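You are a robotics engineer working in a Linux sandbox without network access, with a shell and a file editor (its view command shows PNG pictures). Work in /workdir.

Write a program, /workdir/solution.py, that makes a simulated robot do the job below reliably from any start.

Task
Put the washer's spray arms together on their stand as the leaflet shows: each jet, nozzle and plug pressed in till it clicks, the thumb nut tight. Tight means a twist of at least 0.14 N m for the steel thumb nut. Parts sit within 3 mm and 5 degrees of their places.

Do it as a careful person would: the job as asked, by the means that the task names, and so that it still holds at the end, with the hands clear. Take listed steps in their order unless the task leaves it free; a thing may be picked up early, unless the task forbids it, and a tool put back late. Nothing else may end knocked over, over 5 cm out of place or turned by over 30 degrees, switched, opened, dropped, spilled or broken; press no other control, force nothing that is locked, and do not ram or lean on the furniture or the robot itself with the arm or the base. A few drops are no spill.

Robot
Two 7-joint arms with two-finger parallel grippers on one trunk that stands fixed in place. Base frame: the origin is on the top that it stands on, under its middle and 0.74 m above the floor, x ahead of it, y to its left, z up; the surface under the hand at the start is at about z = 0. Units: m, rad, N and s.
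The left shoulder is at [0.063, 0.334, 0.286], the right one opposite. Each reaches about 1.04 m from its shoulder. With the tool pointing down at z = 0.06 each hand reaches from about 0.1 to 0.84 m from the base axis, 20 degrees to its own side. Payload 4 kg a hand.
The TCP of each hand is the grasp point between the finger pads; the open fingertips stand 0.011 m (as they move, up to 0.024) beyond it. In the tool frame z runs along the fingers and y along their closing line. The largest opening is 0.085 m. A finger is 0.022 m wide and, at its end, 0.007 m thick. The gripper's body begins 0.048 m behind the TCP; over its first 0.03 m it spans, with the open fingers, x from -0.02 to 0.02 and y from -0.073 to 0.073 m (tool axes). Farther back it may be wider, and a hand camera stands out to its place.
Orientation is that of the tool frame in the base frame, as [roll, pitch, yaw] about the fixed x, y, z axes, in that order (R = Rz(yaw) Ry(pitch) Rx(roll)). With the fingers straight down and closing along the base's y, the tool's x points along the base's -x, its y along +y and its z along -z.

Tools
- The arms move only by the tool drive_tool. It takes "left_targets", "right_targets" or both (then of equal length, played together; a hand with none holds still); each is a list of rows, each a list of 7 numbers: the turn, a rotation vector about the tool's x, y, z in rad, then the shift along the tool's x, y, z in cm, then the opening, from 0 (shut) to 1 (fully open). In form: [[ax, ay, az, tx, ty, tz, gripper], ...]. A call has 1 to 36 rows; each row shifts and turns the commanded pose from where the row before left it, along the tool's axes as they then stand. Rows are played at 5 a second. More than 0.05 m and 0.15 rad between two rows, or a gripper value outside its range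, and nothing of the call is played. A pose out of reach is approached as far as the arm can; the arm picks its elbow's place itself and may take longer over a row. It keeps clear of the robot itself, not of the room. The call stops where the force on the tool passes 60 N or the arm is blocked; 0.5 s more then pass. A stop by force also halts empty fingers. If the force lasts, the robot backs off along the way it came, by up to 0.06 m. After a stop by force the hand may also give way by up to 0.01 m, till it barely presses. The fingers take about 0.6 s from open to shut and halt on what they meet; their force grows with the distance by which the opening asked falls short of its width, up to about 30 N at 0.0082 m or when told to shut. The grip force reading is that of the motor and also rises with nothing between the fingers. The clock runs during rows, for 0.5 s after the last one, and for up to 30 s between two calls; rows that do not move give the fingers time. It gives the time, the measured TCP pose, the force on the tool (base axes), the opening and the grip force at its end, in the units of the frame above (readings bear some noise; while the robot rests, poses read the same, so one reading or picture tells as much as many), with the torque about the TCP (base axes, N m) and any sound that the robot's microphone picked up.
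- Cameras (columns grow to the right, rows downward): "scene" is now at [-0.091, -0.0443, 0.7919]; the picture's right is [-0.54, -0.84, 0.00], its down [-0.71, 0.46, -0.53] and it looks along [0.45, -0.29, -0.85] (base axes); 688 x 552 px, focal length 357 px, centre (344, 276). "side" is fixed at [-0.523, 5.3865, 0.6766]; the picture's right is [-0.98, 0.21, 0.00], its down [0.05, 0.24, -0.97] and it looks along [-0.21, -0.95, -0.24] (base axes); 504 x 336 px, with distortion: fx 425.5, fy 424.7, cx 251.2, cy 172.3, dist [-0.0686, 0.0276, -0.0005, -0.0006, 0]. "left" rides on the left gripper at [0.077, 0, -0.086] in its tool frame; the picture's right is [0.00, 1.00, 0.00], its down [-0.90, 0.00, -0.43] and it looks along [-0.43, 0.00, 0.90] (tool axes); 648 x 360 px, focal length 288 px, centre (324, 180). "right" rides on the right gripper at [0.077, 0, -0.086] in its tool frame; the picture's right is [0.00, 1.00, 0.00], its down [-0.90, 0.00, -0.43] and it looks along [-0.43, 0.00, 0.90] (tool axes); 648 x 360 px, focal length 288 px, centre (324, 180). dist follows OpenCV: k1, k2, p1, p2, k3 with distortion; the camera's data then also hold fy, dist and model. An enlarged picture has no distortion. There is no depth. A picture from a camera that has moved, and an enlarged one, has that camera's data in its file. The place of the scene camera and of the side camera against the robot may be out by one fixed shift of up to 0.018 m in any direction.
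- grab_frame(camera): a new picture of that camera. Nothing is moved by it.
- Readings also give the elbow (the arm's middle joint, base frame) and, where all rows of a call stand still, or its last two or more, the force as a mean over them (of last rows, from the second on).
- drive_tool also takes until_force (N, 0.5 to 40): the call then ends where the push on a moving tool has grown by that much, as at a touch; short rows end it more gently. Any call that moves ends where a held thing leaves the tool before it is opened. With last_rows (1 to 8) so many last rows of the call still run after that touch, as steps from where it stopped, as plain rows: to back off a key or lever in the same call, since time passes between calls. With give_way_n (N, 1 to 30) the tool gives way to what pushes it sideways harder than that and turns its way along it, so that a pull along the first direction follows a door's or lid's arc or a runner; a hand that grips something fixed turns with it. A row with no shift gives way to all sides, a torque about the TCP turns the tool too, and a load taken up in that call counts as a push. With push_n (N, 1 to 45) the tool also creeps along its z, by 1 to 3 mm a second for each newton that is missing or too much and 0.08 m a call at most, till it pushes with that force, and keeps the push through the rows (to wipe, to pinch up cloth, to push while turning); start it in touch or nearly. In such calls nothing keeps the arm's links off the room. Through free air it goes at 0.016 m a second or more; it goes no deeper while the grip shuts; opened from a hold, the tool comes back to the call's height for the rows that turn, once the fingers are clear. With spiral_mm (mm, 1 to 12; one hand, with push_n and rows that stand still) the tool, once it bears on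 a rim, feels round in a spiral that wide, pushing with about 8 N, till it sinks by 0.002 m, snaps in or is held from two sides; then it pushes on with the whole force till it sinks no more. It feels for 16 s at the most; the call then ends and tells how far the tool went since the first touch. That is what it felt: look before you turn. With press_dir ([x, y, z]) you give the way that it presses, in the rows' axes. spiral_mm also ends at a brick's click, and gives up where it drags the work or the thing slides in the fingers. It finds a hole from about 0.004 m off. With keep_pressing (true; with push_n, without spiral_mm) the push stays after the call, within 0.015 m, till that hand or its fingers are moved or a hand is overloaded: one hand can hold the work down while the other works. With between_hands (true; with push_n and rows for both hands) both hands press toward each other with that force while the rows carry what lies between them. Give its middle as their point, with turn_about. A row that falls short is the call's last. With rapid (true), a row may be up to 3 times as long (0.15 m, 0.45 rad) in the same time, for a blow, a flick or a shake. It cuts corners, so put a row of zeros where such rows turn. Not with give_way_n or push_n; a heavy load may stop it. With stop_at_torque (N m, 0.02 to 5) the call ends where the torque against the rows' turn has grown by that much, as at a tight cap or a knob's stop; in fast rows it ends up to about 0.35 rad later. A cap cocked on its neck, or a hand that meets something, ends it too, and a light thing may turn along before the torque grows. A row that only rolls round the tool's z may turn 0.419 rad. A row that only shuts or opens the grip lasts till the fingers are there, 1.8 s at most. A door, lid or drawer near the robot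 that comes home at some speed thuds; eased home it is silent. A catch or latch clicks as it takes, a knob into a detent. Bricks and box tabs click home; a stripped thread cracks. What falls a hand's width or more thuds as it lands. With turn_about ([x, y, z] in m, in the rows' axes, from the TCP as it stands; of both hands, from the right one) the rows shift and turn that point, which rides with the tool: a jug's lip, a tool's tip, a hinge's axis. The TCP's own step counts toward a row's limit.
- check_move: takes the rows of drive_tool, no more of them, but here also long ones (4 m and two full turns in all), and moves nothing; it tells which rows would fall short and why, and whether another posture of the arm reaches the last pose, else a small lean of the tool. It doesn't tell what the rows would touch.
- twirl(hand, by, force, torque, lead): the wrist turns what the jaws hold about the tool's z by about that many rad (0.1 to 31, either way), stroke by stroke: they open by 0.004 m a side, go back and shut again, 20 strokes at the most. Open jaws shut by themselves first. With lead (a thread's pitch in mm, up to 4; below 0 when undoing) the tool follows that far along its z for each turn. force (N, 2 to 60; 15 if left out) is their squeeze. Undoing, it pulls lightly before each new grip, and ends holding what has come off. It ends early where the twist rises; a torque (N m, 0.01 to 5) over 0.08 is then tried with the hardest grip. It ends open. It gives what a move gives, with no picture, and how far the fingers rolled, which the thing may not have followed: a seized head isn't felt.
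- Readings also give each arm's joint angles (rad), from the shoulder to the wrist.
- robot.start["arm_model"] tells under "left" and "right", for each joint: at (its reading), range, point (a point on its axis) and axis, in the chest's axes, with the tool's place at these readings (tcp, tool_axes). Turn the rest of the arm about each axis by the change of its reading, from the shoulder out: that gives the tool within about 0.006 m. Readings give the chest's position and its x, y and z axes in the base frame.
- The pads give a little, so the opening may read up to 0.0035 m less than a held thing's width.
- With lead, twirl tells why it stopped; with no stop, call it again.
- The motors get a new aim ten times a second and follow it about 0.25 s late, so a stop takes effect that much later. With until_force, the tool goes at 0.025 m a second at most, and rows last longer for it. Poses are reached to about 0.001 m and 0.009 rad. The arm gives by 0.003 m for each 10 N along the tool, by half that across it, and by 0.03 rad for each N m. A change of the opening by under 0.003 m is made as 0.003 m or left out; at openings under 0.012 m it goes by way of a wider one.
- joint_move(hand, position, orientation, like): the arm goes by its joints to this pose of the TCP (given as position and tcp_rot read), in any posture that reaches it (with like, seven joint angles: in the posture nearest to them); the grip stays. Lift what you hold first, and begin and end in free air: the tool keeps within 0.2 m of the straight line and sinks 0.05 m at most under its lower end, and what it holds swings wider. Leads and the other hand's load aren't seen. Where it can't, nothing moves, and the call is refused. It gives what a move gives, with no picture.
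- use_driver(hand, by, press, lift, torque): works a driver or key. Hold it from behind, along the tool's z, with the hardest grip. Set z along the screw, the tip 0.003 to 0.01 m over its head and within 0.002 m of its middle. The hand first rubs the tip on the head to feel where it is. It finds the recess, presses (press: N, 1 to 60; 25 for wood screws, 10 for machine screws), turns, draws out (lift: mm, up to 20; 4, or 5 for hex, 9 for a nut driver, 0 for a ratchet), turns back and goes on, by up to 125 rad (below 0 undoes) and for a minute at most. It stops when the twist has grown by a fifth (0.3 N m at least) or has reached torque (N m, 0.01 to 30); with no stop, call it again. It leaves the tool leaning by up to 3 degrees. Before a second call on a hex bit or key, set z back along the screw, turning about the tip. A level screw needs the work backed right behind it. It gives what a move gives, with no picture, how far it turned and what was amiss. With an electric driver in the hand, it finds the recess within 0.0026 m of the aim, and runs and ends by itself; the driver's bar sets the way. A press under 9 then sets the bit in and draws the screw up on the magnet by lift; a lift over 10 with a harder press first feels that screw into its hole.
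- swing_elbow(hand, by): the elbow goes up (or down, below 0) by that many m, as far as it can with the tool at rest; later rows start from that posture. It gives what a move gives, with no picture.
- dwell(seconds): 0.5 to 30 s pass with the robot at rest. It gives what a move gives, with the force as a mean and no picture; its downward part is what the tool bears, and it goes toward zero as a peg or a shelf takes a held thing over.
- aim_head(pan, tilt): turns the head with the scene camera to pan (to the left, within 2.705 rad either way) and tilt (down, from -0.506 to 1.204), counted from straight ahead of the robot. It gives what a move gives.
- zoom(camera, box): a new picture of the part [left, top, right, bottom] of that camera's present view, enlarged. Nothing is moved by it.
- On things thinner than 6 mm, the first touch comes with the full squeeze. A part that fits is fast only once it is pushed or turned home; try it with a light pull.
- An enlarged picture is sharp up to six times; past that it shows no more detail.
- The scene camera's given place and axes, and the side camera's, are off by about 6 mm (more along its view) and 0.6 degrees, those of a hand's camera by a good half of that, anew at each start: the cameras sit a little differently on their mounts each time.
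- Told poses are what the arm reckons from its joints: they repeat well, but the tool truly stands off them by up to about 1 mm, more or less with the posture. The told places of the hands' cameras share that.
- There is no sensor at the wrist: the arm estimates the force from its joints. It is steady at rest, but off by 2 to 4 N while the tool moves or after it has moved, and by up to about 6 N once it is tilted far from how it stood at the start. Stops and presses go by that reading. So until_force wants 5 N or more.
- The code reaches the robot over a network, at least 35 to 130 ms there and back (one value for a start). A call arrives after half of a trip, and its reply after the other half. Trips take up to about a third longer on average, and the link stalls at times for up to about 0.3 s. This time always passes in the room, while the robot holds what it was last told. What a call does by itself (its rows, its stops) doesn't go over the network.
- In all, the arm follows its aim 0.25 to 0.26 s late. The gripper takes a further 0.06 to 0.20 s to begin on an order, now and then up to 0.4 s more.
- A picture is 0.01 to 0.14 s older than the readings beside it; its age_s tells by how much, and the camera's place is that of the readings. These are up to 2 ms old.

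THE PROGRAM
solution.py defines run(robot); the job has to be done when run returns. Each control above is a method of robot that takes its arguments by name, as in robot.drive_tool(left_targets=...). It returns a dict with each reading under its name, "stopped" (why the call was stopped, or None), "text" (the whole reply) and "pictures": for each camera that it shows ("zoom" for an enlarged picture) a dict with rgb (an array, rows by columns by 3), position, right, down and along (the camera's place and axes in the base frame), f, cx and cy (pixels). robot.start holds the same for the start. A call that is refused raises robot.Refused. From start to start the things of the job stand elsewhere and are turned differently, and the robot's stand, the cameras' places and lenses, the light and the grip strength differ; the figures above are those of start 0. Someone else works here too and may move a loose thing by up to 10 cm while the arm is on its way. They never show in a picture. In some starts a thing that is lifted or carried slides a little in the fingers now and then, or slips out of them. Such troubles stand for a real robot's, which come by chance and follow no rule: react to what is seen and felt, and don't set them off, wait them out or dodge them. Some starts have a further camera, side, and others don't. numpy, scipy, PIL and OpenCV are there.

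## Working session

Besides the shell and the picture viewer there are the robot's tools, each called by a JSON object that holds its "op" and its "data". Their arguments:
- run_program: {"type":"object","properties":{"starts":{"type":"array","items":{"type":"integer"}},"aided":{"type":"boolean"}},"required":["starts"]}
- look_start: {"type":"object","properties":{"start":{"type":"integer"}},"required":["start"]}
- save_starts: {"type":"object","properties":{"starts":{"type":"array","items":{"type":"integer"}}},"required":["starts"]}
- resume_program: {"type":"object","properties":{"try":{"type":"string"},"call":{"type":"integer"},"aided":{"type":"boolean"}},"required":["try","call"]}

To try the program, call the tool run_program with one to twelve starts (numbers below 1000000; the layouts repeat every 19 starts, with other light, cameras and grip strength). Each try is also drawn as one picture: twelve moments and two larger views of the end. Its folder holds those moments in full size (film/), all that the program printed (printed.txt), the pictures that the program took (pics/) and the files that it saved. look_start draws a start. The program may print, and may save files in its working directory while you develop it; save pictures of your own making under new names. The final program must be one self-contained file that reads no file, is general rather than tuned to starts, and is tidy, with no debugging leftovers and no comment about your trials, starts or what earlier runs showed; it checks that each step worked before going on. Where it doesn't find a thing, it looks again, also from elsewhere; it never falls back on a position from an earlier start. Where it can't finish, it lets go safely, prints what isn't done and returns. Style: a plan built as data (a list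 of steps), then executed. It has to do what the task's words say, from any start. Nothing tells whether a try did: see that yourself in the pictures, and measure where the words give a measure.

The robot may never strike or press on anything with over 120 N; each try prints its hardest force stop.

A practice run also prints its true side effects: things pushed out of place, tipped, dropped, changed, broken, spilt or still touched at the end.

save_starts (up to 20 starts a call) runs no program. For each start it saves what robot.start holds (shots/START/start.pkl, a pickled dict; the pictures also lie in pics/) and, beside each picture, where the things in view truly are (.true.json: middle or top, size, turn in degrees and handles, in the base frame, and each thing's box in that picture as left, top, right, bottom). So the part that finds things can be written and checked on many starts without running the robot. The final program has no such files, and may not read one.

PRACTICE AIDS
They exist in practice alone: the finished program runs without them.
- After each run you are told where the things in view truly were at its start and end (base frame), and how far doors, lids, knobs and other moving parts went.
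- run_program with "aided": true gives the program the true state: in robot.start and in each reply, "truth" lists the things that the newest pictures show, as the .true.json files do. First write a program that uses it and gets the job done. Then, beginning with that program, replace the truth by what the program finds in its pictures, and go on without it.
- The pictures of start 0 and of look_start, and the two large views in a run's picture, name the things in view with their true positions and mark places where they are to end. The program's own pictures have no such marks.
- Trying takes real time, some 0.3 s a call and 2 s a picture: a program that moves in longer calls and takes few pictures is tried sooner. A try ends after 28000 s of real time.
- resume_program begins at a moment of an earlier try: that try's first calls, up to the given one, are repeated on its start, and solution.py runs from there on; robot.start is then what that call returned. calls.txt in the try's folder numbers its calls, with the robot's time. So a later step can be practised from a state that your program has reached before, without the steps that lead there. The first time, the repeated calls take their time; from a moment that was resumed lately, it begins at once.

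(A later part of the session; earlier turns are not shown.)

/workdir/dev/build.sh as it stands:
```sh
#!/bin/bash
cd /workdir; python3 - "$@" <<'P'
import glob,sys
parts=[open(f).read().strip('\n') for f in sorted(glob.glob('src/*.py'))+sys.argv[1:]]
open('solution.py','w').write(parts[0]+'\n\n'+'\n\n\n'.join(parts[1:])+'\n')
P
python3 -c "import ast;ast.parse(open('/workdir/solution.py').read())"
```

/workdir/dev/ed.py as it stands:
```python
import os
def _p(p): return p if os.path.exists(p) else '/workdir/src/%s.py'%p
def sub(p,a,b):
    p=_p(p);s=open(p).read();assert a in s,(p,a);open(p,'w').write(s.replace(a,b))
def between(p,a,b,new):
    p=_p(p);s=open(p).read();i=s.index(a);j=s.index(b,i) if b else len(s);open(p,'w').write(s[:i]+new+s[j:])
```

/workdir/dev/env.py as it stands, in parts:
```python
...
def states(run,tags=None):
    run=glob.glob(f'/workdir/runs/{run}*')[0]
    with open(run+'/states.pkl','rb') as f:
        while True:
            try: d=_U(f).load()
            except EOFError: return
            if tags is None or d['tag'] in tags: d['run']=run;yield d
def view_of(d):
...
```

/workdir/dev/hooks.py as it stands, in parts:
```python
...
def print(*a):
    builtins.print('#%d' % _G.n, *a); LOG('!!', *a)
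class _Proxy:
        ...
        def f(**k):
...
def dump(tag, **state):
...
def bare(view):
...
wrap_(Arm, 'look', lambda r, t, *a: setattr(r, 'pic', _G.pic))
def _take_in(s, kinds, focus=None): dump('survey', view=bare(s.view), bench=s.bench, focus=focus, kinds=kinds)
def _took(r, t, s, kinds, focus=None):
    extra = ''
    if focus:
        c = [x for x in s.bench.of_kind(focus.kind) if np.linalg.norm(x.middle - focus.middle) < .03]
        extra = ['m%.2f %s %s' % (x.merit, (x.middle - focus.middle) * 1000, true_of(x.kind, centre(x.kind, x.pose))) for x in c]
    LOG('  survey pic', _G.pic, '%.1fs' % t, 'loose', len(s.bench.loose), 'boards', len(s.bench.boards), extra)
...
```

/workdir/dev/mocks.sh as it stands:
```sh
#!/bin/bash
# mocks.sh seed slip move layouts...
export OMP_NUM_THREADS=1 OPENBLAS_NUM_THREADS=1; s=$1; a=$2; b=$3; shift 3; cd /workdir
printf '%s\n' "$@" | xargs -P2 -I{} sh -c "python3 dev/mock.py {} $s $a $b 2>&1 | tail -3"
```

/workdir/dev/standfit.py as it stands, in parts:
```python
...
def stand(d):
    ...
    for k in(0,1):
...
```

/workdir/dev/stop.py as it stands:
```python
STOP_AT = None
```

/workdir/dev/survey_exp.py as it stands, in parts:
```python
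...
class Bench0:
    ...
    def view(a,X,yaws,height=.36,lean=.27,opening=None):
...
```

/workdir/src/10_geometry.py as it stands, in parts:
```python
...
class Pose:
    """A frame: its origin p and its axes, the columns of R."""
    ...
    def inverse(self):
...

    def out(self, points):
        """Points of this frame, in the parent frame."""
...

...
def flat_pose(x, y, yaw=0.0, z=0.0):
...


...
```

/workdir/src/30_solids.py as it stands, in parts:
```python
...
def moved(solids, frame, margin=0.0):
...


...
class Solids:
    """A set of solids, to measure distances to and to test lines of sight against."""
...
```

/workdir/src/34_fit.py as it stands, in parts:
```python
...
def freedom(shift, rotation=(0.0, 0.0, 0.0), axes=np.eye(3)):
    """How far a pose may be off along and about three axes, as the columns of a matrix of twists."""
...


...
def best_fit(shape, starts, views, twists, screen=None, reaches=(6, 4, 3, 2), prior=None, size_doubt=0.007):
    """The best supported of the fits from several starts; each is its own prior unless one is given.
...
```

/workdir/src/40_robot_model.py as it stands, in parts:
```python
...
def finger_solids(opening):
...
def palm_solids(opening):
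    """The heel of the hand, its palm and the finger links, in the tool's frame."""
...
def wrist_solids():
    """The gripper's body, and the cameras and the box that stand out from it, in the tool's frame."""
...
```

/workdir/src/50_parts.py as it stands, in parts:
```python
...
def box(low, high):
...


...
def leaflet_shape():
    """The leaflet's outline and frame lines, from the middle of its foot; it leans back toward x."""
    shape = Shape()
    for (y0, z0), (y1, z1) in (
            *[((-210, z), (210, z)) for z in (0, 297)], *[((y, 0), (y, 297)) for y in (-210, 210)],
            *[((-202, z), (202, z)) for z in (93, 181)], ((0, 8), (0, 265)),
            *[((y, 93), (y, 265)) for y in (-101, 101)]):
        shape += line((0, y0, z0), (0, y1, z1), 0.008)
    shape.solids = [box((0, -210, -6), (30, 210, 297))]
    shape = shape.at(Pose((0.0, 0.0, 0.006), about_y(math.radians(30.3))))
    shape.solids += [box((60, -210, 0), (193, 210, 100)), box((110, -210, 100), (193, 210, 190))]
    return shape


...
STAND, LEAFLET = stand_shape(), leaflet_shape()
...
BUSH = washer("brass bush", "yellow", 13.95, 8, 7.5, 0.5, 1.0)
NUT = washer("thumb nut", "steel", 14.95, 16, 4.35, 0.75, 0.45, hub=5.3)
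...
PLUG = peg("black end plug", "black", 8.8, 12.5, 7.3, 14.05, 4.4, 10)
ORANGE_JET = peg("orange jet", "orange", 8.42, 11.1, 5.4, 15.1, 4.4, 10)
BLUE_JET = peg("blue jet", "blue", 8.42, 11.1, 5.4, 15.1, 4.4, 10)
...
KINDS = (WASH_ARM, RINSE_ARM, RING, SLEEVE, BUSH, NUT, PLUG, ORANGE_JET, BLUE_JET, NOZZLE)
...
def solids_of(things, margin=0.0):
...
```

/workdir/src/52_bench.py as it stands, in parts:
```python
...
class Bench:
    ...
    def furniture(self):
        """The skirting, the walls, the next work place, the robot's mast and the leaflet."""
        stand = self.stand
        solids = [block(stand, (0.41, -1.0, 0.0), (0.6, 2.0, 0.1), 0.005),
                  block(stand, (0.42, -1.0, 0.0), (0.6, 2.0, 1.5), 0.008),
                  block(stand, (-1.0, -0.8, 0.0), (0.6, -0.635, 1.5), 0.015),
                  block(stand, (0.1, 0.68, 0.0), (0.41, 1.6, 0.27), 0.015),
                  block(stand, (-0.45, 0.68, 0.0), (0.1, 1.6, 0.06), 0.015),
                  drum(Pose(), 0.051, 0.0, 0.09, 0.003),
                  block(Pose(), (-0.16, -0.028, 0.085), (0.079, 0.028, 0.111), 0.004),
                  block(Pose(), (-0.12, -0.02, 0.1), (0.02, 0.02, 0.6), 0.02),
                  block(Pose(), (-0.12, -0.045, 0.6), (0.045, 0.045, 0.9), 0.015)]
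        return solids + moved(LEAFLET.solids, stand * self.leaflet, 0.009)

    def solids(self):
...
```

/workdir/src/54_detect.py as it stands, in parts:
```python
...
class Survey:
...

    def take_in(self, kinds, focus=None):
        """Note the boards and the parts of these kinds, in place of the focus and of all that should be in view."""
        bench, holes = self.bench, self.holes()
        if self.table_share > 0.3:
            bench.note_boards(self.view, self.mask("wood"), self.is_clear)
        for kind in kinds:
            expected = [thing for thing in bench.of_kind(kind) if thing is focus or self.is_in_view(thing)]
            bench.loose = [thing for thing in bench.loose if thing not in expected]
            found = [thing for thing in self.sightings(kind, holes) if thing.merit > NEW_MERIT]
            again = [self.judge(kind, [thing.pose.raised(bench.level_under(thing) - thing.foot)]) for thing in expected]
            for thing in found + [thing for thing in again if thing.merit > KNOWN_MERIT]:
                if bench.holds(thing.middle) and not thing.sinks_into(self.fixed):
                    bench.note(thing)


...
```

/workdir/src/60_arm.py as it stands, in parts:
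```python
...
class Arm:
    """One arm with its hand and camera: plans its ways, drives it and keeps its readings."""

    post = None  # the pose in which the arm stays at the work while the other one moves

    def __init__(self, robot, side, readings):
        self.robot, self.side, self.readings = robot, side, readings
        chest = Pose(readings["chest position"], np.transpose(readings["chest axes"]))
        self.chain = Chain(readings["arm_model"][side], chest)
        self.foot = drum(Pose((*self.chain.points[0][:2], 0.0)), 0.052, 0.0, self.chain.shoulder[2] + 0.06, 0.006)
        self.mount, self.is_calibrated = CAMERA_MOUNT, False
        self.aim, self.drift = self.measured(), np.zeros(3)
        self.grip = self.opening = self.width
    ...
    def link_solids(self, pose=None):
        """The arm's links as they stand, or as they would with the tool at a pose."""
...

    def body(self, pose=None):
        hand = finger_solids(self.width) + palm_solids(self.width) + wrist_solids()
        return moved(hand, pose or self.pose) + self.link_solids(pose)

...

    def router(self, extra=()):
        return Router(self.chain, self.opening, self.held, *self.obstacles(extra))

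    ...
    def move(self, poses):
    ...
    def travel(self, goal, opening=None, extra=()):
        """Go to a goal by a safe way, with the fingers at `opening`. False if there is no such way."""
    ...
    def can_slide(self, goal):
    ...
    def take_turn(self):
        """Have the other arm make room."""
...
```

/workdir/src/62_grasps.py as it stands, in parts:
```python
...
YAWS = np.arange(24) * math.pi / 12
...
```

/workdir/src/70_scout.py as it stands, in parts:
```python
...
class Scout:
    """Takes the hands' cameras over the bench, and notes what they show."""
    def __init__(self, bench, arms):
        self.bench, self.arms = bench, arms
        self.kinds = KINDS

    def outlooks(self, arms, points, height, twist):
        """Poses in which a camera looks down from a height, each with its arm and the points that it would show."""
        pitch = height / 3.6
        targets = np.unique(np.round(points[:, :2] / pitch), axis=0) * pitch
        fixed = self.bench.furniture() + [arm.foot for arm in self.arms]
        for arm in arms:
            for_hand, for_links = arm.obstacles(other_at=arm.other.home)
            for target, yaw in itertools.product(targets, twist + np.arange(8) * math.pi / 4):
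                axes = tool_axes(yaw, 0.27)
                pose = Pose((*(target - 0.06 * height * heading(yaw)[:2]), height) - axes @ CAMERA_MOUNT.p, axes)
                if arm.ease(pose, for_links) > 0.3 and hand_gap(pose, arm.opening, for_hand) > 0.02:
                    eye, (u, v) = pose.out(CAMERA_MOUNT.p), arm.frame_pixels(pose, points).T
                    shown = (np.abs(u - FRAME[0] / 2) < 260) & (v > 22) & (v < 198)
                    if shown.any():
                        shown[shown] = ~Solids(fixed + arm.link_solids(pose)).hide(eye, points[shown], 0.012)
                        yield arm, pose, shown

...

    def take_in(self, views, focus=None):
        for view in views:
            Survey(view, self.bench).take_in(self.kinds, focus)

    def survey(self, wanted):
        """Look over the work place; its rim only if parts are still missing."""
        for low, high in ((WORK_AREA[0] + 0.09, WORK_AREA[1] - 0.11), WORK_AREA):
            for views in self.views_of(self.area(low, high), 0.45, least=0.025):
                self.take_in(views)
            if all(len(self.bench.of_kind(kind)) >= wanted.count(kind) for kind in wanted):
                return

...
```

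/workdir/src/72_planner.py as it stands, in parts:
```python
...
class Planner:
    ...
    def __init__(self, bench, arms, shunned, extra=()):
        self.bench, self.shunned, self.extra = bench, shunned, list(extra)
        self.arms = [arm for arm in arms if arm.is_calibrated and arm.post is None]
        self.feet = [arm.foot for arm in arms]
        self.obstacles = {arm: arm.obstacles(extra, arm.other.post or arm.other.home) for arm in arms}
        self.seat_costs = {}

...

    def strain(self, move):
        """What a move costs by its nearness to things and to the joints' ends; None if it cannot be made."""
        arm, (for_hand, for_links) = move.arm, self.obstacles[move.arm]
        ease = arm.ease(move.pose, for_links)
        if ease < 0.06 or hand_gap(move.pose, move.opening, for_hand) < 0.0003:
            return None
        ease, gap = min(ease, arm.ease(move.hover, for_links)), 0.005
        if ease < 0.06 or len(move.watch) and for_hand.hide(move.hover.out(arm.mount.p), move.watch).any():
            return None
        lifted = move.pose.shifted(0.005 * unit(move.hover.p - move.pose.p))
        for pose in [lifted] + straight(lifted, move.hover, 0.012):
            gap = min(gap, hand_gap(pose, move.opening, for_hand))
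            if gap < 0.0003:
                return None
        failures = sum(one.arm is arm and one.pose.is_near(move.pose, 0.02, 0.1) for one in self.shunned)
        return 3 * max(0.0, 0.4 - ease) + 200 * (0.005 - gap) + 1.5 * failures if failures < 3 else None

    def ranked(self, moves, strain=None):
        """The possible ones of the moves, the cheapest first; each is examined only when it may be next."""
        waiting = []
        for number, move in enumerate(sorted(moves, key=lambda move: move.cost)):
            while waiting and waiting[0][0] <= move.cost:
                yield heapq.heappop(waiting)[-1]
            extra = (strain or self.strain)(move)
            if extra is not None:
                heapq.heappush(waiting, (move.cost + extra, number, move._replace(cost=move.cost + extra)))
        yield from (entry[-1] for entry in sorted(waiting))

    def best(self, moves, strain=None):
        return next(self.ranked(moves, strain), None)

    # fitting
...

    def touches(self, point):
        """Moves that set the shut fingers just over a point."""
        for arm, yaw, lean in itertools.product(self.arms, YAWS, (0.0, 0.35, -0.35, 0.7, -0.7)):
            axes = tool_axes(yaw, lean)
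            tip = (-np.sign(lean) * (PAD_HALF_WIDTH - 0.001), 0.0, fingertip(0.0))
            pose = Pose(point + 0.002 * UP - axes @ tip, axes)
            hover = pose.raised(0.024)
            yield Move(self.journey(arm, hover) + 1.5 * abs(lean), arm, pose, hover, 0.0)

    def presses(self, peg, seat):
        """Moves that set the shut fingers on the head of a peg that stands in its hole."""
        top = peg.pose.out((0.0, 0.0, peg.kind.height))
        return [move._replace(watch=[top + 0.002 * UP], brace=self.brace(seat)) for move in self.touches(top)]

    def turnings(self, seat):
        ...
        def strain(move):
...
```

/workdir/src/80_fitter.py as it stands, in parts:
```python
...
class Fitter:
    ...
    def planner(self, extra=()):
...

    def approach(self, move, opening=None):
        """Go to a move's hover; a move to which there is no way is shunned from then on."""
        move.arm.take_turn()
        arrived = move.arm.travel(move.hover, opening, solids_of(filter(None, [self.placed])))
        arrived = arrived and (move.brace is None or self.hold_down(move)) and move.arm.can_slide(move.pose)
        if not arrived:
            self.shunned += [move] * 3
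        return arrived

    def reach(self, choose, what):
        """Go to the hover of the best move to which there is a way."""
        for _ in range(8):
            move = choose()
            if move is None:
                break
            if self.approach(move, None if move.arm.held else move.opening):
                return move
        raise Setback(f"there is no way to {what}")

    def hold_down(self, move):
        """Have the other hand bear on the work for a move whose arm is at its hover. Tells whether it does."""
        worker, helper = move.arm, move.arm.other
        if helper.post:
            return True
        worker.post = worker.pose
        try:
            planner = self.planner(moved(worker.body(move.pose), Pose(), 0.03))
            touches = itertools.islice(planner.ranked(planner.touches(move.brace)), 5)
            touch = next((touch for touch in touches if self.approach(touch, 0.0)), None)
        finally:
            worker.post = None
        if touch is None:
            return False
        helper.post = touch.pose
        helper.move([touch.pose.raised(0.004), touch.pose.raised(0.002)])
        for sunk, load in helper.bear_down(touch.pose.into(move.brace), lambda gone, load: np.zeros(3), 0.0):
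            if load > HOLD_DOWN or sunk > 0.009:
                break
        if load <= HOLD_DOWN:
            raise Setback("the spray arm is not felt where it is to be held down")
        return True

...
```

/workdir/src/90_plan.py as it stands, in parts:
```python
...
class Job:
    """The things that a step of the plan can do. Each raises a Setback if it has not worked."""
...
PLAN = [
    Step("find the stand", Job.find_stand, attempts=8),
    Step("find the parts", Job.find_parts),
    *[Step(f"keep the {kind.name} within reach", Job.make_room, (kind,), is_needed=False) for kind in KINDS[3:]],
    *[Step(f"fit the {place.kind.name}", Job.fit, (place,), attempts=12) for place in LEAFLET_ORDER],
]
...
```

```bash
cd /workdir && cat > /tmp/e3.py <<'E'
exec(open('/workdir/dev/ed.py').read())
sub('50_parts','''    shape.solids = [box((0, -210, -6), (30, 210, 297))]
''','''    shape.solids = [box((0, -214, 0), (30, 214, 297)), box((-6, -220, 45), (36, 220, 303))]
''')
sub('50_parts','''    shape.solids += [box((60, -210, 0), (193, 210, 100)), box((110, -210, 100), (193, 210, 190))]
''','''    shape.solids += [box((0, -214, 0), (60, 214, 6)), box((60, -214, 0), (199, 214, 100)),
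                     box((110, -220, 100), (199, 220, 196))]
''')
sub('52_bench','stand * self.leaflet, 0.009)','stand * self.leaflet, 0.002)')
sub('70_scout','''        self.kinds = KINDS
''','''        self.leaflet_merit = 0.1
''')
sub('70_scout','.take_in(self.kinds, focus)','.take_in(focus)')
sub('54_detect','''    def take_in(self, kinds, focus=None):
        """Note the boards and the parts of these kinds, in place of the focus and of all that should be in view."""''','''    def take_in(self, focus=None):
        """Note the boards and the parts, in place of the focus and of all that should be in view."""''')
sub('54_detect','        for kind in kinds:\n','        for kind in KINDS:\n')
sub('70_scout','''    def take_in(self, views, focus=None):''','''    def place_leaflet(self, views):
        """Measure the leaflet again, if these views show it better than any before."""
        bench = self.bench
        result = best_fit(LEAFLET, [bench.stand * bench.leaflet], views,
                          freedom((0.005, 0.005, 0.0003), (0.001, 0.002, 0.015)), reaches=(10, 6, 4, 3, 2))
        if result.support > 0.65 and result.support * result.seen > self.leaflet_merit:
            behind, self.leaflet_merit = bench.stand.inverse() * result.pose, result.support * result.seen
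            bench.leaflet = flat_pose(*behind.p[:2], behind.yaw)

    def take_in(self, views, focus=None):''')
sub('70_scout','''least=0.025):
''','''least=0.025):
                self.place_leaflet(views)
''')
sub('/workdir/dev/hooks.py',"def _take_in(s, kinds, focus=None): dump('survey', view=bare(s.view), bench=s.bench, focus=focus, kinds=kinds)","def _take_in(s, focus=None): dump('survey', view=bare(s.view), bench=s.bench, focus=focus)")
sub('/workdir/dev/hooks.py',"def _took(r, t, s, kinds, focus=None):","def _took(r, t, s, focus=None):")
E
python3 /tmp/e3.py; cat > /tmp/t2.py <<'E'
exec(open('/workdir/dev/env.py').read())
runs=[r.split('/')[-1] for r in sorted(glob.glob('/workdir/runs/0[34]*_start*')) if int(r.split('/')[-1][:3]) in (39,41)]
for run in runs[int(sys.argv[1])::2]:
    vs=[]
    for d in states(run,('survey','surveyed')):
        if d['tag']=='surveyed': break
        vs.append(view_of(d));b=d['bench']
    sc=Scout(b,[]);l0=b.leaflet;out=[]
    for k in range(0,len(vs)-1,2):
        r=best_fit(LEAFLET,[b.stand*l0],vs[k:k+2],freedom((0.005, 0.005, 0.0003), (0.001, 0.002, 0.015)), reaches=(10, 6, 4, 3, 2))
        if r.seen>.1: e=l0.inverse()*b.stand.inverse()*r.pose;out.append('%.2f/%.2f(%.1f %.1f %.1f)'%(r.support,r.seen,*(e.p[:2]*1000),math.degrees(e.yaw)))
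    print(run,*out,flush=True)
E
export OMP_NUM_THREADS=1 OPENBLAS_NUM_THREADS=1; (timeout 550 python3 /tmp/t2.py 0 > /tmp/o0 2>&1 & timeout 550 python3 /tmp/t2.py 1 > /tmp/o1 2>&1; wait); cat /tmp/o0 /tmp/o1 | cut -c1-200
```

```text
039_start10 0.95/1.00(-2.1 4.0 -0.7) 0.99/0.23(1.2 -1.0 -0.5) 0.97/0.97(-2.1 1.4 -0.7) 0.79/0.27(-1.3 -1.1 -0.6)
039_start12 0.98/0.11(-0.7 1.3 -0.2) 0.96/1.00(-0.9 2.3 -0.1)
039_start14 0.99/0.37(1.4 1.0 -0.2) 0.99/0.58(1.0 0.6 -0.4)
039_start16 0.93/0.78(-2.4 0.4 0.2) 0.99/0.33(-1.4 -1.7 0.3)
039_start18 0.92/0.87(0.7 0.4 -0.3)
039_start8 0.55/0.93(0.9 -0.8 -0.3)
041_start10 0.94/1.00(-2.0 4.2 -0.7) 0.99/0.23(0.8 -0.8 -0.5) 0.97/0.97(-1.9 1.5 -0.7)
041_start12 0.98/0.11(-0.4 1.4 -0.1) 0.96/1.00(-0.6 2.0 -0.1)
041_start17 1.00/0.88(-1.5 -0.3 -0.4)
041_start4 1.00/0.64(1.7 -0.6 0.7) 0.98/0.29(-1.4 0.6 0.5) 0.98/0.11(0.3 -1.7 0.2)
041_start6 0.91/0.81(-0.9 1.0 -0.3) 0.99/0.36(-1.9 2.7 -0.5)
041_start8 0.95/0.96(-0.6 -2.1 0.7)
039_start11 0.92/1.00(-0.7 -2.5 0.8) 0.99/0.59(-0.1 -0.7 0.7) 0.93/0.76(-0.7 -0.6 0.8) 0.46/0.30(6.3 -0.9 -2.6) 0.50/0.28(-7.5 -0.3 -2.8)
039_start13 0.96/1.00(-0.1 2.0 -0.7) 0.99/0.11(-0.2 1.5 -0.2)
039_start15 0.94/0.90(-1.4 -1.5 -0.1)
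039_start17 1.00/0.88(-1.7 -0.3 -0.4) 0.97/0.11(1.1 0.2 0.1)
039_start7 0.96/0.95(-2.5 1.0 -0.3)
039_start9 0.93/0.79(0.9 0.4 0.3) 0.99/0.14(-0.5 -0.1 0.1)
041_start11 0.90/1.00(-0.7 -2.1 0.8) 0.99/0.59(-0.1 -0.5 0.7) 0.99/0.57(-0.9 0.8 0.9) 0.94/0.29(0.1 -0.6 0.8)
041_start14 1.00/0.37(1.9 0.8 -0.2) 0.99/0.58(0.9 0.3 -0.3)
041_start3 0.95/1.00(-2.0 1.6 -0.7) 0.97/0.11(2.0 0.1 -0.0)
041_start5 0.92/0.77(-2.7 0.7 -0.4) 0.95/0.33(4.3 0.9 -0.3)
041_start7 0.96/0.95(-2.5 1.0 -0.3)
041_start9 0.94/0.79(1.1 0.4 0.2) 0.97/0.14(1.5 2.4 0.1)
```

```bash
cd /workdir && timeout 570 dev/mocks.sh 1 0 0 4 6 8 11; grep -h "hold_down" /tmp/mock/{4,6,8,11}_1.log | cut -c1-200
```

```text
6 1 OK calls 435 clock 813 cpu 75 slips 0 moves 0 {'no helper': 5}
4 1 OK calls 527 clock 1036 cpu 142 slips 0 moves 0 {'no helper': 10}
8 1 OK calls 462 clock 823 cpu 84 slips 0 moves 0 {'no helper': 1}
#411  hold_down False left [371. -65. 123.] yaw -120 lean -38 helper False 0.1s
#412  hold_down False left [368. -62. 123.] yaw -135 lean -38 helper False 0.1s
#413  hold_down False left [365. -58. 123.] yaw -150 lean -38 helper False 0.1s
#414  hold_down False left [363. -54. 123.] yaw -165 lean -38 helper False 0.1s
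#415  hold_down False left [362. -49. 123.] yaw -180 lean -38 helper False 0.1s
#423  hold_down True left [385. -32. 123.] yaw 75 lean -38 helper [191. -50. 124.] yaw -30 lean 0 0.2s
#460  hold_down False left [181. -62. 123.] yaw -45 lean -38 helper False 0.1s
#461  hold_down False left [184. -59. 123.] yaw -30 lean -38 helper False 0.1s
#462  hold_down False left [186. -54. 123.] yaw -15 lean -38 helper False 0.1s
#463  hold_down False left [186. -50. 123.] yaw 0 lean -38 helper False 0.1s
#464  hold_down False left [186. -45. 123.] yaw 15 lean -38 helper False 0.1s
#468  hold_down True left [184. -41. 123.] yaw 30 lean -38 helper [363. -55. 125.] yaw -45 lean -40 0.2s
#340  hold_down True left [ 463. -442.  122.] yaw 150 lean -45 helper [ 291. -459.  125.] yaw -90 lean -40 0.2s
#379  hold_down False right [ 286. -451.  123.] yaw -0 lean -38 helper False 0.0s
#380  hold_down False right [ 285. -447.  123.] yaw 15 lean -38 helper False 0.0s
#381  hold_down False right [ 284. -442.  123.] yaw 30 lean -38 helper False 0.0s
#382  hold_down False right [ 281. -439.  123.] yaw 45 lean -38 helper False 0.0s
#384  hold_down False right [ 285. -456.  123.] yaw -15 lean -38 helper False 0.0s
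#390  hold_down True right [ 284. -460.  123.] yaw -30 lean -38 helper [ 457. -443.  125.] yaw 90 lean -40 0.5s
#374  hold_down True right [479. -19. 122.] yaw -90 lean -45 helper [291.   1. 124.] yaw 75 lean 0 0.1s
#412  hold_down False left [285.   5. 123.] yaw 15 lean -38 helper False 0.1s
#416  hold_down True left [283.  10. 123.] yaw 30 lean -38 helper [463.  -3. 125.] yaw -30 lean -40 0.2s
#359  hold_down False right [468.  12. 123.] yaw 135 lean -38 helper False 0.1s
#360  hold_down False right [472.  15. 123.] yaw 120 lean -38 helper False 0.1s
#361  hold_down False right [477.  16. 123.] yaw 105 lean -38 helper False 0.1s
#362  hold_down False right [466.   8. 123.] yaw 150 lean -38 helper False 0.1s
#363  hold_down False right [464.   4. 123.] yaw 165 lean -38 helper False 0.1s
#370  hold_down True right [481. -19. 123.] yaw -90 lean -38 helper [292.  -1. 124.] yaw 75 lean 0 0.1s
```

```bash
cd /workdir && cat > /tmp/e4.py <<'E'
exec(open('/workdir/dev/ed.py').read())
sub('60_arm','''    post = None  # the pose in which the arm stays at the work while the other one moves
''','''    post = None  # the pose in which the arm holds the work down for the other one
''')
between('60_arm','    def body(self, pose=None):','    def router(','''    def body(self, pose=None, opening=None):
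        """The hand and the links as they stand, or as they would at a pose and an opening."""
        opening = self.width if opening is None else opening
        hand = finger_solids(opening) + palm_solids(opening) + wrist_solids()
        return moved(hand, pose or self.pose) + self.link_solids(pose)

    def resting_body(self):
        """The hand and the links as they stand while the other arm works."""
        return self.body(self.post or self.home)

    def obstacles(self, other_body, extra=()):
        """What the hand, and what the arm's links, have to keep off."""
        shared = self.bench.solids() + list(extra) + [self.other.foot] + moved(other_body, Pose(), 0.015)
        return Solids(shared + [self.foot]), Solids(shared)

''')
sub('60_arm','*self.obstacles(extra))','*self.obstacles(self.other.body(), extra))')
sub('70_scout','arm.obstacles(other_at=arm.other.home)','arm.obstacles(arm.other.resting_body())')
sub('72_planner','arm.obstacles(extra, arm.other.post or arm.other.home)','arm.obstacles(arm.other.resting_body(), extra)')
sub('72_planner','''    def strain(self, move):''','''    def strain(self, move, obstacles=None):''')
sub('72_planner','''        arm, (for_hand, for_links) = move.arm, self.obstacles[move.arm]
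''','''        arm, (for_hand, for_links) = move.arm, obstacles or self.obstacles[move.arm]
''')
sub('72_planner','''        return 3 * max(0.0, 0.4 - ease) + 200 * (0.005 - gap) + 1.5 * failures if failures < 3 else None
''','''        cost = 3 * max(0.0, 0.4 - ease) + 200 * (0.005 - gap) + 1.5 * failures
        if failures < 3 and move.brace is not None and arm.other.post is None:
            return next((cost + 0.5 * bracing.cost for bracing in self.bracings(move)), None)
        return cost if failures < 3 else None
''')
sub('72_planner','def touches(self, point):','def touches(self, arms, point):')
sub('72_planner','itertools.product(self.arms, YAWS, (0.0, 0.35, -0.35, 0.7, -0.7))','itertools.product(arms, YAWS, (0.0, 0.35, -0.35, 0.7, -0.7))')
sub('72_planner','for move in self.touches(top)]\n','''for move in self.touches(self.arms, top)]

    def bracings(self, move):
        """The moves by which the other hand can bear on the work during a move, the cheapest first."""
        worker = [solid for pose in (move.hover, move.pose) for solid in move.arm.body(pose, move.opening)]
        obstacles = move.arm.other.obstacles(moved(worker, Pose(), 0.015), self.extra)
        return self.ranked(self.touches([move.arm.other], move.brace), lambda touch: self.strain(touch, obstacles))
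''')
between('80_fitter','    def approach(self, move, opening=None):','    def reach(','''    def arrive(self, move, opening):
        """Go to a move's hover; a move to which there is no way is shunned from then on."""
        arrived = move.arm.travel(move.hover, opening, solids_of(filter(None, [self.placed])))
        arrived = arrived and (move.brace is None or self.hold_down(move)) and move.arm.can_slide(move.pose)
        if not arrived:
            self.shunned += [move] * 3
        return arrived

    def approach(self, move, opening=None):
        move.arm.take_turn()
        return self.arrive(move, opening)

''')
between('80_fitter','        worker, helper = move.arm, move.arm.other\n','        if touch is None:','''        helper = move.arm.other
        if helper.post:
            return True
        touches = itertools.islice(self.planner().bracings(move), 5)
        touch = next((touch for touch in touches if self.arrive(touch, 0.0)), None)
''')
E
python3 /tmp/e4.py; timeout 570 dev/mocks.sh 1 0 0 4 6 8 11 17 5; grep -h "hold_down\|travel\|!!" /tmp/mock/{4,6,8,11,17,5}_1.log | cut -c1-200
```

```text
6 1 OK calls 424 clock 796 cpu 166 slips 0 moves 0 {}
4 1 OK calls 515 clock 1018 cpu 296 slips 0 moves 0 {}
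8 1 OK calls 461 clock 828 cpu 202 slips 0 moves 0 {}
17 1 OK calls 470 clock 904 cpu 195 slips 0 moves 0 {'the blue jet could not be lined up': 1}
#130  travel right False [ 262. -538.  390.] yaw -46 lean 0 -> [351. 223.  60.] yaw 30 lean 52 None 2.6s
#416  hold_down True left [393. -37. 123.] yaw 45 lean -38 helper [191. -50. 124.] yaw -30 lean 0 0.4s
#455  hold_down True left [181. -37. 123.] yaw 45 lean -38 helper [357. -48. 126.] yaw -60 lean -20 0.3s
#340  hold_down True left [ 480. -432.  122.] yaw 90 lean -45 helper [ 291. -450.  126.] yaw -60 lean -20 0.5s
#380  hold_down True right [ 268. -469.  123.] yaw -90 lean -38 helper [ 451. -446.  125.] yaw 135 lean -40 0.7s
#374  hold_down True right [479. -19. 122.] yaw -90 lean -45 helper [291.   1. 124.] yaw 75 lean 0 0.2s
#414  hold_down True left [277.  16. 123.] yaw 60 lean -38 helper [456.   0. 124.] yaw -0 lean 0 0.2s
#361  hold_down True right [481. -19. 123.] yaw -90 lean -38 helper [292.  -1. 124.] yaw 75 lean 0 0.1s
#115 !! fit the blue jet: the blue jet could not be lined up
#390  hold_down True right [ 488. -365.  123.] yaw -60 lean -38 helper [ 290. -351.  126.] yaw 75 lean -20 0.3s
#427  hold_down True right [ 276. -365.  123.] yaw -60 lean -38 helper [ 456. -350.  126.] yaw -75 lean 20 0.3s
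```

```bash
cd /workdir && ps aux | grep -c "mock.py"; pkill -f mock.py; grep STEP /tmp/mock/6_1.log | awk '{print $NF}' | tr '\n' ' '; echo; sed -n 1,200p /tmp/mock/17_1.log | grep -B8 -A6 '!!' | cut -c1-160; tail -3 /tmp/mock/11_1.log
```

```text
1
1 1 1 2 2 2 13 52 55 57 58 60 62 64 65 73 75 88 91 94 95 96 118 162 164 166 
#54 STEP fit the bearing ring (0, 0, 24) cpu 54
#62  gripped bearing ring right cost 0.68 [537. -14.  26.] yaw -90 lean -39
#70 STEP fit the wash arm (0, 0, 34) cpu 59
#77  gripped wash arm right cost 1.04 [ 314. -118.   27.] yaw 4 lean -23
#85 STEP fit the blue jet (0, 55, 52) cpu 61
#95  gripped blue jet left cost 0.02 [ 197. -230.   25.] yaw 180 lean 52
#103 STEP fit the blue jet (0, -55, 52) cpu 62
#112  gripped blue jet left cost 1.44 [ 231. -257.   23.] yaw -120 lean 58
#115 !! fit the blue jet: the blue jet could not be lined up
#123  laid [0.05  0.2   0.008]
#130  gripped blue jet left cost 1.10 [ 432. -135.   23.] yaw -120 lean 58
#143 STEP fit the blue jet (0, 90, 52) cpu 74
#151  gripped blue jet right cost 0.00 [535. -72.  25.] yaw -5 lean 0
#156  laid [0.21  0.24  0.008]
#168  gripped blue jet left cost 0.00 [584. -94.  25.] yaw -90 lean 52
#381  search red nozzle 1 [ 0.104 -0.269  0.007] -> 1 3
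#389  swept [ 0.039 -0.023  0.   ]
#392  search red nozzle 1 [ 0.068 -0.248  0.007] -> 1 3
```

```bash
cd /workdir && cat > /tmp/e5.py <<'E'
exec(open('/workdir/dev/ed.py').read())
between('72_planner','''        cost = 3 * max(0.0, 0.4 - ease)''','''
    def ranked(''','''        return 3 * max(0.0, 0.4 - ease) + 200 * (0.005 - gap) + 1.5 * failures if failures < 3 else None
''')
sub('72_planner','''        return next(self.ranked(moves, strain), None)
''','''        return next((move for move in self.ranked(moves, strain)
                     if move.brace is None or move.arm.other.post or any(self.bracings(move))), None)
''')
E
python3 /tmp/e5.py; timeout 570 dev/mocks.sh 1 0 0 6 5 11 9; grep -h "hold_down\|travel\|!!" /tmp/mock/{6,11,9,5}_1.log | cut -c1-200
```

```text
6 1 OK calls 427 clock 804 cpu 129 slips 0 moves 0 {}
5 1 OK calls 481 clock 904 cpu 172 slips 0 moves 0 {}
9 1 OK calls 384 clock 754 cpu 99 slips 0 moves 0 {}
11 1 OK calls 487 clock 922 cpu 244 slips 0 moves 0 {}
#340  hold_down True left [ 463. -442.  122.] yaw 150 lean -45 helper [ 289. -459.  125.] yaw -105 lean -40 0.2s
#383  hold_down True right [ 284. -460.  123.] yaw -30 lean -38 helper [ 457. -443.  125.] yaw 90 lean -40 0.6s
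#361  hold_down True right [481. -19. 123.] yaw -90 lean -38 helper [292.  -1. 124.] yaw 75 lean 0 0.2s
#438  hold_down True left [282.  12. 123.] yaw 45 lean -38 helper [457.  -0. 126.] yaw -45 lean -20 0.1s
#307  hold_down True right [484. 135. 123.] yaw -75 lean -38 helper [290. 152. 124.] yaw 75 lean 0 0.3s
#345  hold_down True left [263. 135. 123.] yaw -105 lean -38 helper [456. 153. 126.] yaw -60 lean -20 0.2s
#378  hold_down True left [ 486. -132.  122.] yaw 75 lean -45 helper [ 292. -151.  124.] yaw -75 lean 0 0.5s
#415  hold_down True left [ 284. -142.  123.] yaw 30 lean -38 helper [ 463. -156.  125.] yaw -45 lean -40 0.4s
```

```bash
cd /workdir && cat > dev/short.py <<'E'
PLAN[:] = [s for s in PLAN if not (s.action is Job.fit and (s.arguments[0].kind in (BLUE_JET, ORANGE_JET, PLUG, BUSH, NUT) or abs(s.arguments[0].x) == 58)) and s.action is not Job.make_room]
E
dev/build.sh dev/hooks.py dev/stop.py dev/short.py
```

```text
(no output)
```

{"op": "run_program", "data": {"starts": [4,6,8,17]}}

```text
start 4: the program ran to its end; ended at 616 s after 351 calls; force stops 0; side effects: none; picture: runs/042_start4/film.png
truly, at the start (base frame, m): bearing ring middle [0.566, 0.299, 0.005], turned -34.0 degrees; wide wash arm middle [0.17, 0.15, 0.012], turned 173.0 degrees; spacer sleeve middle [0.323, -0.238, 0.011], turned -90.0 degrees; narrow rinse arm middle [0.286, -0.294, 0.008], turned -94.0 degrees; brass bush middle [0.409, -0.36, 0.004], turned 130.0 degrees; steel thumb nut middle [0.292, -0.441, 0.008], turned -17.0 degrees; red rinse nozzle middle [0.109, -0.216, 0.007], turned 45.0 degrees; red rinse nozzle middle [0.241, -0.229, 0.007], turned -128.0 degrees; blue wash jet middle [0.138, -0.019, 0.009], turned -3.0 degrees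; blue wash jet middle [0.225, -0.062, 0.015], turned 2.0 degrees; blue wash jet middle [0.424, 0.246, 0.009], turned -11.0 degrees; blue wash jet middle [0.124, 0.221, 0.009], turned -39.0 degrees; orange wash jet middle [0.318, -0.02, 0.015], turned -21.0 degrees; orange wash jet middle [0.355, 0.331, 0.009], turned 11.0 degrees; black end plug middle [0.229, 0.435, 0.009], turned -33.0 degrees; black end plug middle [0.356, 0.409, 0.009], turned -57.0 degrees
truly, at the end (base frame, m): bearing ring middle [0.274, -0.05, 0.029], turned -76.0 degrees; wide wash arm middle [0.274, -0.05, 0.046], turned -90.0 degrees; spacer sleeve middle [0.273, -0.05, 0.069], turned -91.0 degrees; narrow rinse arm middle [0.273, -0.05, 0.088], turned -89.0 degrees; brass bush middle [0.409, -0.36, 0.004], turned 130.0 degrees; steel thumb nut middle [0.292, -0.441, 0.008], turned -17.0 degrees; red rinse nozzle middle [0.11, -0.412, 0.007], turned -104.0 degrees; red rinse nozzle middle [0.379, -0.049, 0.099], turned 12.0 degrees; red rinse nozzle middle [0.241, -0.229, 0.007], turned -128.0 degrees; red rinse nozzle middle [0.167, -0.051, 0.1], turned -49.0 degrees; blue wash jet middle [0.138, -0.019, 0.009], turned -3.0 degrees; blue wash jet middle [0.225, -0.062, 0.015], turned 2.0 degrees; blue wash jet middle [0.424, 0.246, 0.009], turned -11.0 degrees; blue wash jet middle [0.124, 0.221, 0.009], turned -39.0 degrees; orange wash jet middle [0.318, -0.02, 0.015], turned -21.0 degrees; orange wash jet middle [0.355, 0.331, 0.009], turned 11.0 degrees
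#35 counts [1, 1, 1, 1, 1, 1, 2, 2, 4, 4] 2
#82 fit the wash arm: the right arm was stopped: stopped (right hand): the held thing left the tool; the commanded pose is now the measured one
#83 the wash arm has slipped from the fingers
#350 The spray arms are put together.

start 6: the program ran to its end; ended at 656 s after 370 calls; force stops 0; side effects: none; picture: runs/042_start6/film.png
truly, at the start (base frame, m): bearing ring middle [0.524, -0.351, 0.005], turned -170.0 degrees; wide wash arm middle [0.384, -0.2, 0.012], turned 0.0 degrees; spacer sleeve middle [0.28, -0.63, 0.011], turned -14.0 degrees; narrow rinse arm middle [0.094, -0.512, 0.008], turned 145.0 degrees; brass bush middle [0.38, -0.891, 0.004], turned 20.0 degrees; steel thumb nut middle [0.503, -0.543, 0.008], turned 21.0 degrees; red rinse nozzle middle [0.344, -0.408, 0.013], turned 12.0 degrees; red rinse nozzle middle [0.341, -0.632, 0.007], turned 89.0 degrees; red rinse nozzle middle [0.424, -0.551, 0.013], turned 67.0 degrees; red rinse nozzle middle [0.435, -0.625, 0.007], turned -21.0 degrees; blue wash jet middle [0.181, -0.179, 0.009], turned -156.0 degrees; blue wash jet middle [0.419, -0.416, 0.015], turned 90.0 degrees; blue wash jet middle [0.33, 0.023, 0.009], turned -152.0 degrees; blue wash jet middle [0.579, -0.015, 0.009], turned 25.0 degrees; orange wash jet middle [0.427, -0.279, 0.009], turned 36.0 degrees; orange wash jet middle [0.628, -0.093, 0.009], turned -51.0 degrees
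truly, at the end (base frame, m): bearing ring middle [0.374, -0.45, 0.029], turned 100.0 degrees; wide wash arm middle [0.374, -0.451, 0.046], turned -90.0 degrees; spacer sleeve middle [0.374, -0.45, 0.069], turned -13.0 degrees; narrow rinse arm middle [0.374, -0.449, 0.088], turned -90.0 degrees; steel thumb nut middle [0.503, -0.543, 0.008], turned 21.0 degrees; red rinse nozzle middle [0.344, -0.408, 0.013], turned 12.0 degrees; red rinse nozzle middle [0.374, -0.608, 0.007], turned 159.0 degrees; red rinse nozzle middle [0.268, -0.449, 0.099], turned -101.0 degrees; red rinse nozzle middle [0.48, -0.449, 0.1], turned 94.0 degrees; blue wash jet middle [0.181, -0.179, 0.009], turned -156.0 degrees; blue wash jet middle [0.419, -0.416, 0.015], turned 90.0 degrees; blue wash jet middle [0.33, 0.023, 0.009], turned -152.0 degrees; blue wash jet middle [0.579, -0.015, 0.009], turned 25.0 degrees; orange wash jet middle [0.427, -0.279, 0.009], turned 36.0 degrees; orange wash jet middle [0.628, -0.093, 0.009], turned -51.0 degrees; black end plug middle [0.216, -0.28, 0.009], turned 124.0 degrees
#29 counts [1, 1, 1, 1, 1, 1, 2, 2, 4, 4] 2
#142 fit the red nozzle: the fingers did not close on the red nozzle
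#158 fit the red nozzle: the fingers did not close on the red nozzle
#196 fit the red nozzle: the right arm was stopped: stopped (right hand): the held thing left the tool; the commanded pose is now the measured one
#197 the red nozzle has slipped from the fingers
#370 The spray arms are put together.

start 8: the program ran to its end; ended at 422 s after 256 calls; force stops 0; side effects: none; picture: runs/042_start8/film.png
truly, at the start (base frame, m): bearing ring middle [0.524, 0.063, 0.005], turned 32.0 degrees; wide wash arm middle [0.127, 0.101, 0.012], turned 96.0 degrees; spacer sleeve middle [0.405, -0.294, 0.011], turned 136.0 degrees; narrow rinse arm middle [0.286, -0.173, 0.008], turned 70.0 degrees; brass bush middle [0.301, -0.497, 0.004], turned -7.0 degrees; steel thumb nut middle [0.484, -0.288, 0.008], turned 12.0 degrees; red rinse nozzle middle [0.517, -0.235, 0.007], turned -78.0 degrees; red rinse nozzle middle [0.464, -0.346, 0.007], turned 36.0 degrees; red rinse nozzle middle [0.491, -0.161, 0.007], turned -99.0 degrees; red rinse nozzle middle [0.551, -0.154, 0.007], turned -60.0 degrees; blue wash jet middle [0.368, 0.218, 0.009], turned -2.0 degrees; blue wash jet middle [0.238, 0.48, 0.009], turned -53.0 degrees; blue wash jet middle [0.485, 0.187, 0.009], turned 41.0 degrees; blue wash jet middle [0.305, 0.259, 0.009], turned -20.0 degrees; orange wash jet middle [0.588, 0.405, 0.009], turned -122.0 degrees; orange wash jet middle [0.148, 0.361, 0.009], turned 27.0 degrees
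truly, at the end (base frame, m): bearing ring middle [0.374, 0.001, 0.029], turned 24.0 degrees; wide wash arm middle [0.374, 0.0, 0.046], turned 90.0 degrees; spacer sleeve middle [0.374, 0.0, 0.069], turned 106.0 degrees; narrow rinse arm middle [0.374, 0.0, 0.088], turned 90.0 degrees; brass bush middle [0.301, -0.497, 0.004], turned -7.0 degrees; steel thumb nut middle [0.484, -0.288, 0.008], turned 12.0 degrees; red rinse nozzle middle [0.48, 0.0, 0.099], turned -76.0 degrees; red rinse nozzle middle [0.464, -0.346, 0.007], turned 36.0 degrees; red rinse nozzle middle [0.267, -0.001, 0.099], turned -45.0 degrees; red rinse nozzle middle [0.551, -0.154, 0.007], turned -60.0 degrees; blue wash jet middle [0.368, 0.218, 0.009], turned -2.0 degrees; blue wash jet middle [0.238, 0.48, 0.009], turned -53.0 degrees; blue wash jet middle [0.485, 0.187, 0.009], turned 41.0 degrees; blue wash jet middle [0.305, 0.259, 0.009], turned -20.0 degrees; orange wash jet middle [0.588, 0.405, 0.009], turned -122.0 degrees; orange wash jet middle [0.148, 0.361, 0.009], turned 27.0 degrees
#32 counts [1, 1, 1, 1, 1, 1, 2, 2, 4, 4] 2
#256 The spray arms are put together.

start 17: the program ran to its end; ended at 446 s after 267 calls; force stops 0; side effects: none; picture: runs/042_start17/film.png
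truly, at the start (base frame, m): bearing ring middle [0.539, -0.006, 0.005], turned 50.0 degrees; wide wash arm middle [0.298, -0.118, 0.012], turned 4.0 degrees; spacer sleeve middle [0.53, -0.843, 0.011], turned -71.0 degrees; narrow rinse arm middle [0.173, -0.493, 0.008], turned 78.0 degrees; brass bush middle [0.393, -0.551, 0.004], turned -49.0 degrees; steel thumb nut middle [0.479, -0.567, 0.008], turned -18.0 degrees; red rinse nozzle middle [0.412, -0.516, 0.007], turned -15.0 degrees; red rinse nozzle middle [0.376, -0.664, 0.007], turned -88.0 degrees; red rinse nozzle middle [0.086, -0.635, 0.007], turned 59.0 degrees; blue wash jet middle [0.493, -0.189, 0.009], turned 170.0 degrees; blue wash jet middle [0.412, -0.268, 0.015], turned -60.0 degrees; blue wash jet middle [0.33, -0.222, 0.015], turned 109.0 degrees; blue wash jet middle [0.533, -0.072, 0.009], turned 176.0 degrees; orange wash jet middle [0.062, -0.055, 0.009], turned 8.0 degrees; orange wash jet middle [0.383, -0.195, 0.008], turned 44.0 degrees; black end plug middle [0.35, 0.161, 0.009], turned 113.0 degrees
truly, at the end (base frame, m): bearing ring middle [0.375, -0.35, 0.029], turned -100.0 degrees; wide wash arm middle [0.374, -0.349, 0.046], turned 90.0 degrees; spacer sleeve middle [0.374, -0.351, 0.069], turned -116.0 degrees; narrow rinse arm middle [0.373, -0.349, 0.088], turned 90.0 degrees; brass bush middle [0.393, -0.551, 0.004], turned -49.0 degrees; steel thumb nut middle [0.479, -0.567, 0.008], turned -18.0 degrees; red rinse nozzle middle [0.412, -0.516, 0.007], turned -15.0 degrees; red rinse nozzle middle [0.376, -0.664, 0.007], turned -88.0 degrees; red rinse nozzle middle [0.479, -0.349, 0.099], turned 45.0 degrees; red rinse nozzle middle [0.267, -0.349, 0.099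], turned -32.0 degrees; blue wash jet middle [0.493, -0.189, 0.009], turned 170.0 degrees; blue wash jet middle [0.412, -0.268, 0.015], turned -60.0 degrees; blue wash jet middle [0.33, -0.222, 0.015], turned 109.0 degrees; blue wash jet middle [0.533, -0.072, 0.009], turned 176.0 degrees; orange wash jet middle [0.062, -0.055, 0.009], turned 8.0 degrees; orange wash jet middle [0.383, -0.195, 0.008], turned 44.0 degrees
#25 counts [1, 1, 1, 1, 1, 1, 2, 2, 4, 4] 2
#112 fit the rinse arm: the fingers met something by the rinse arm
#267 The spray arms are put together.
```

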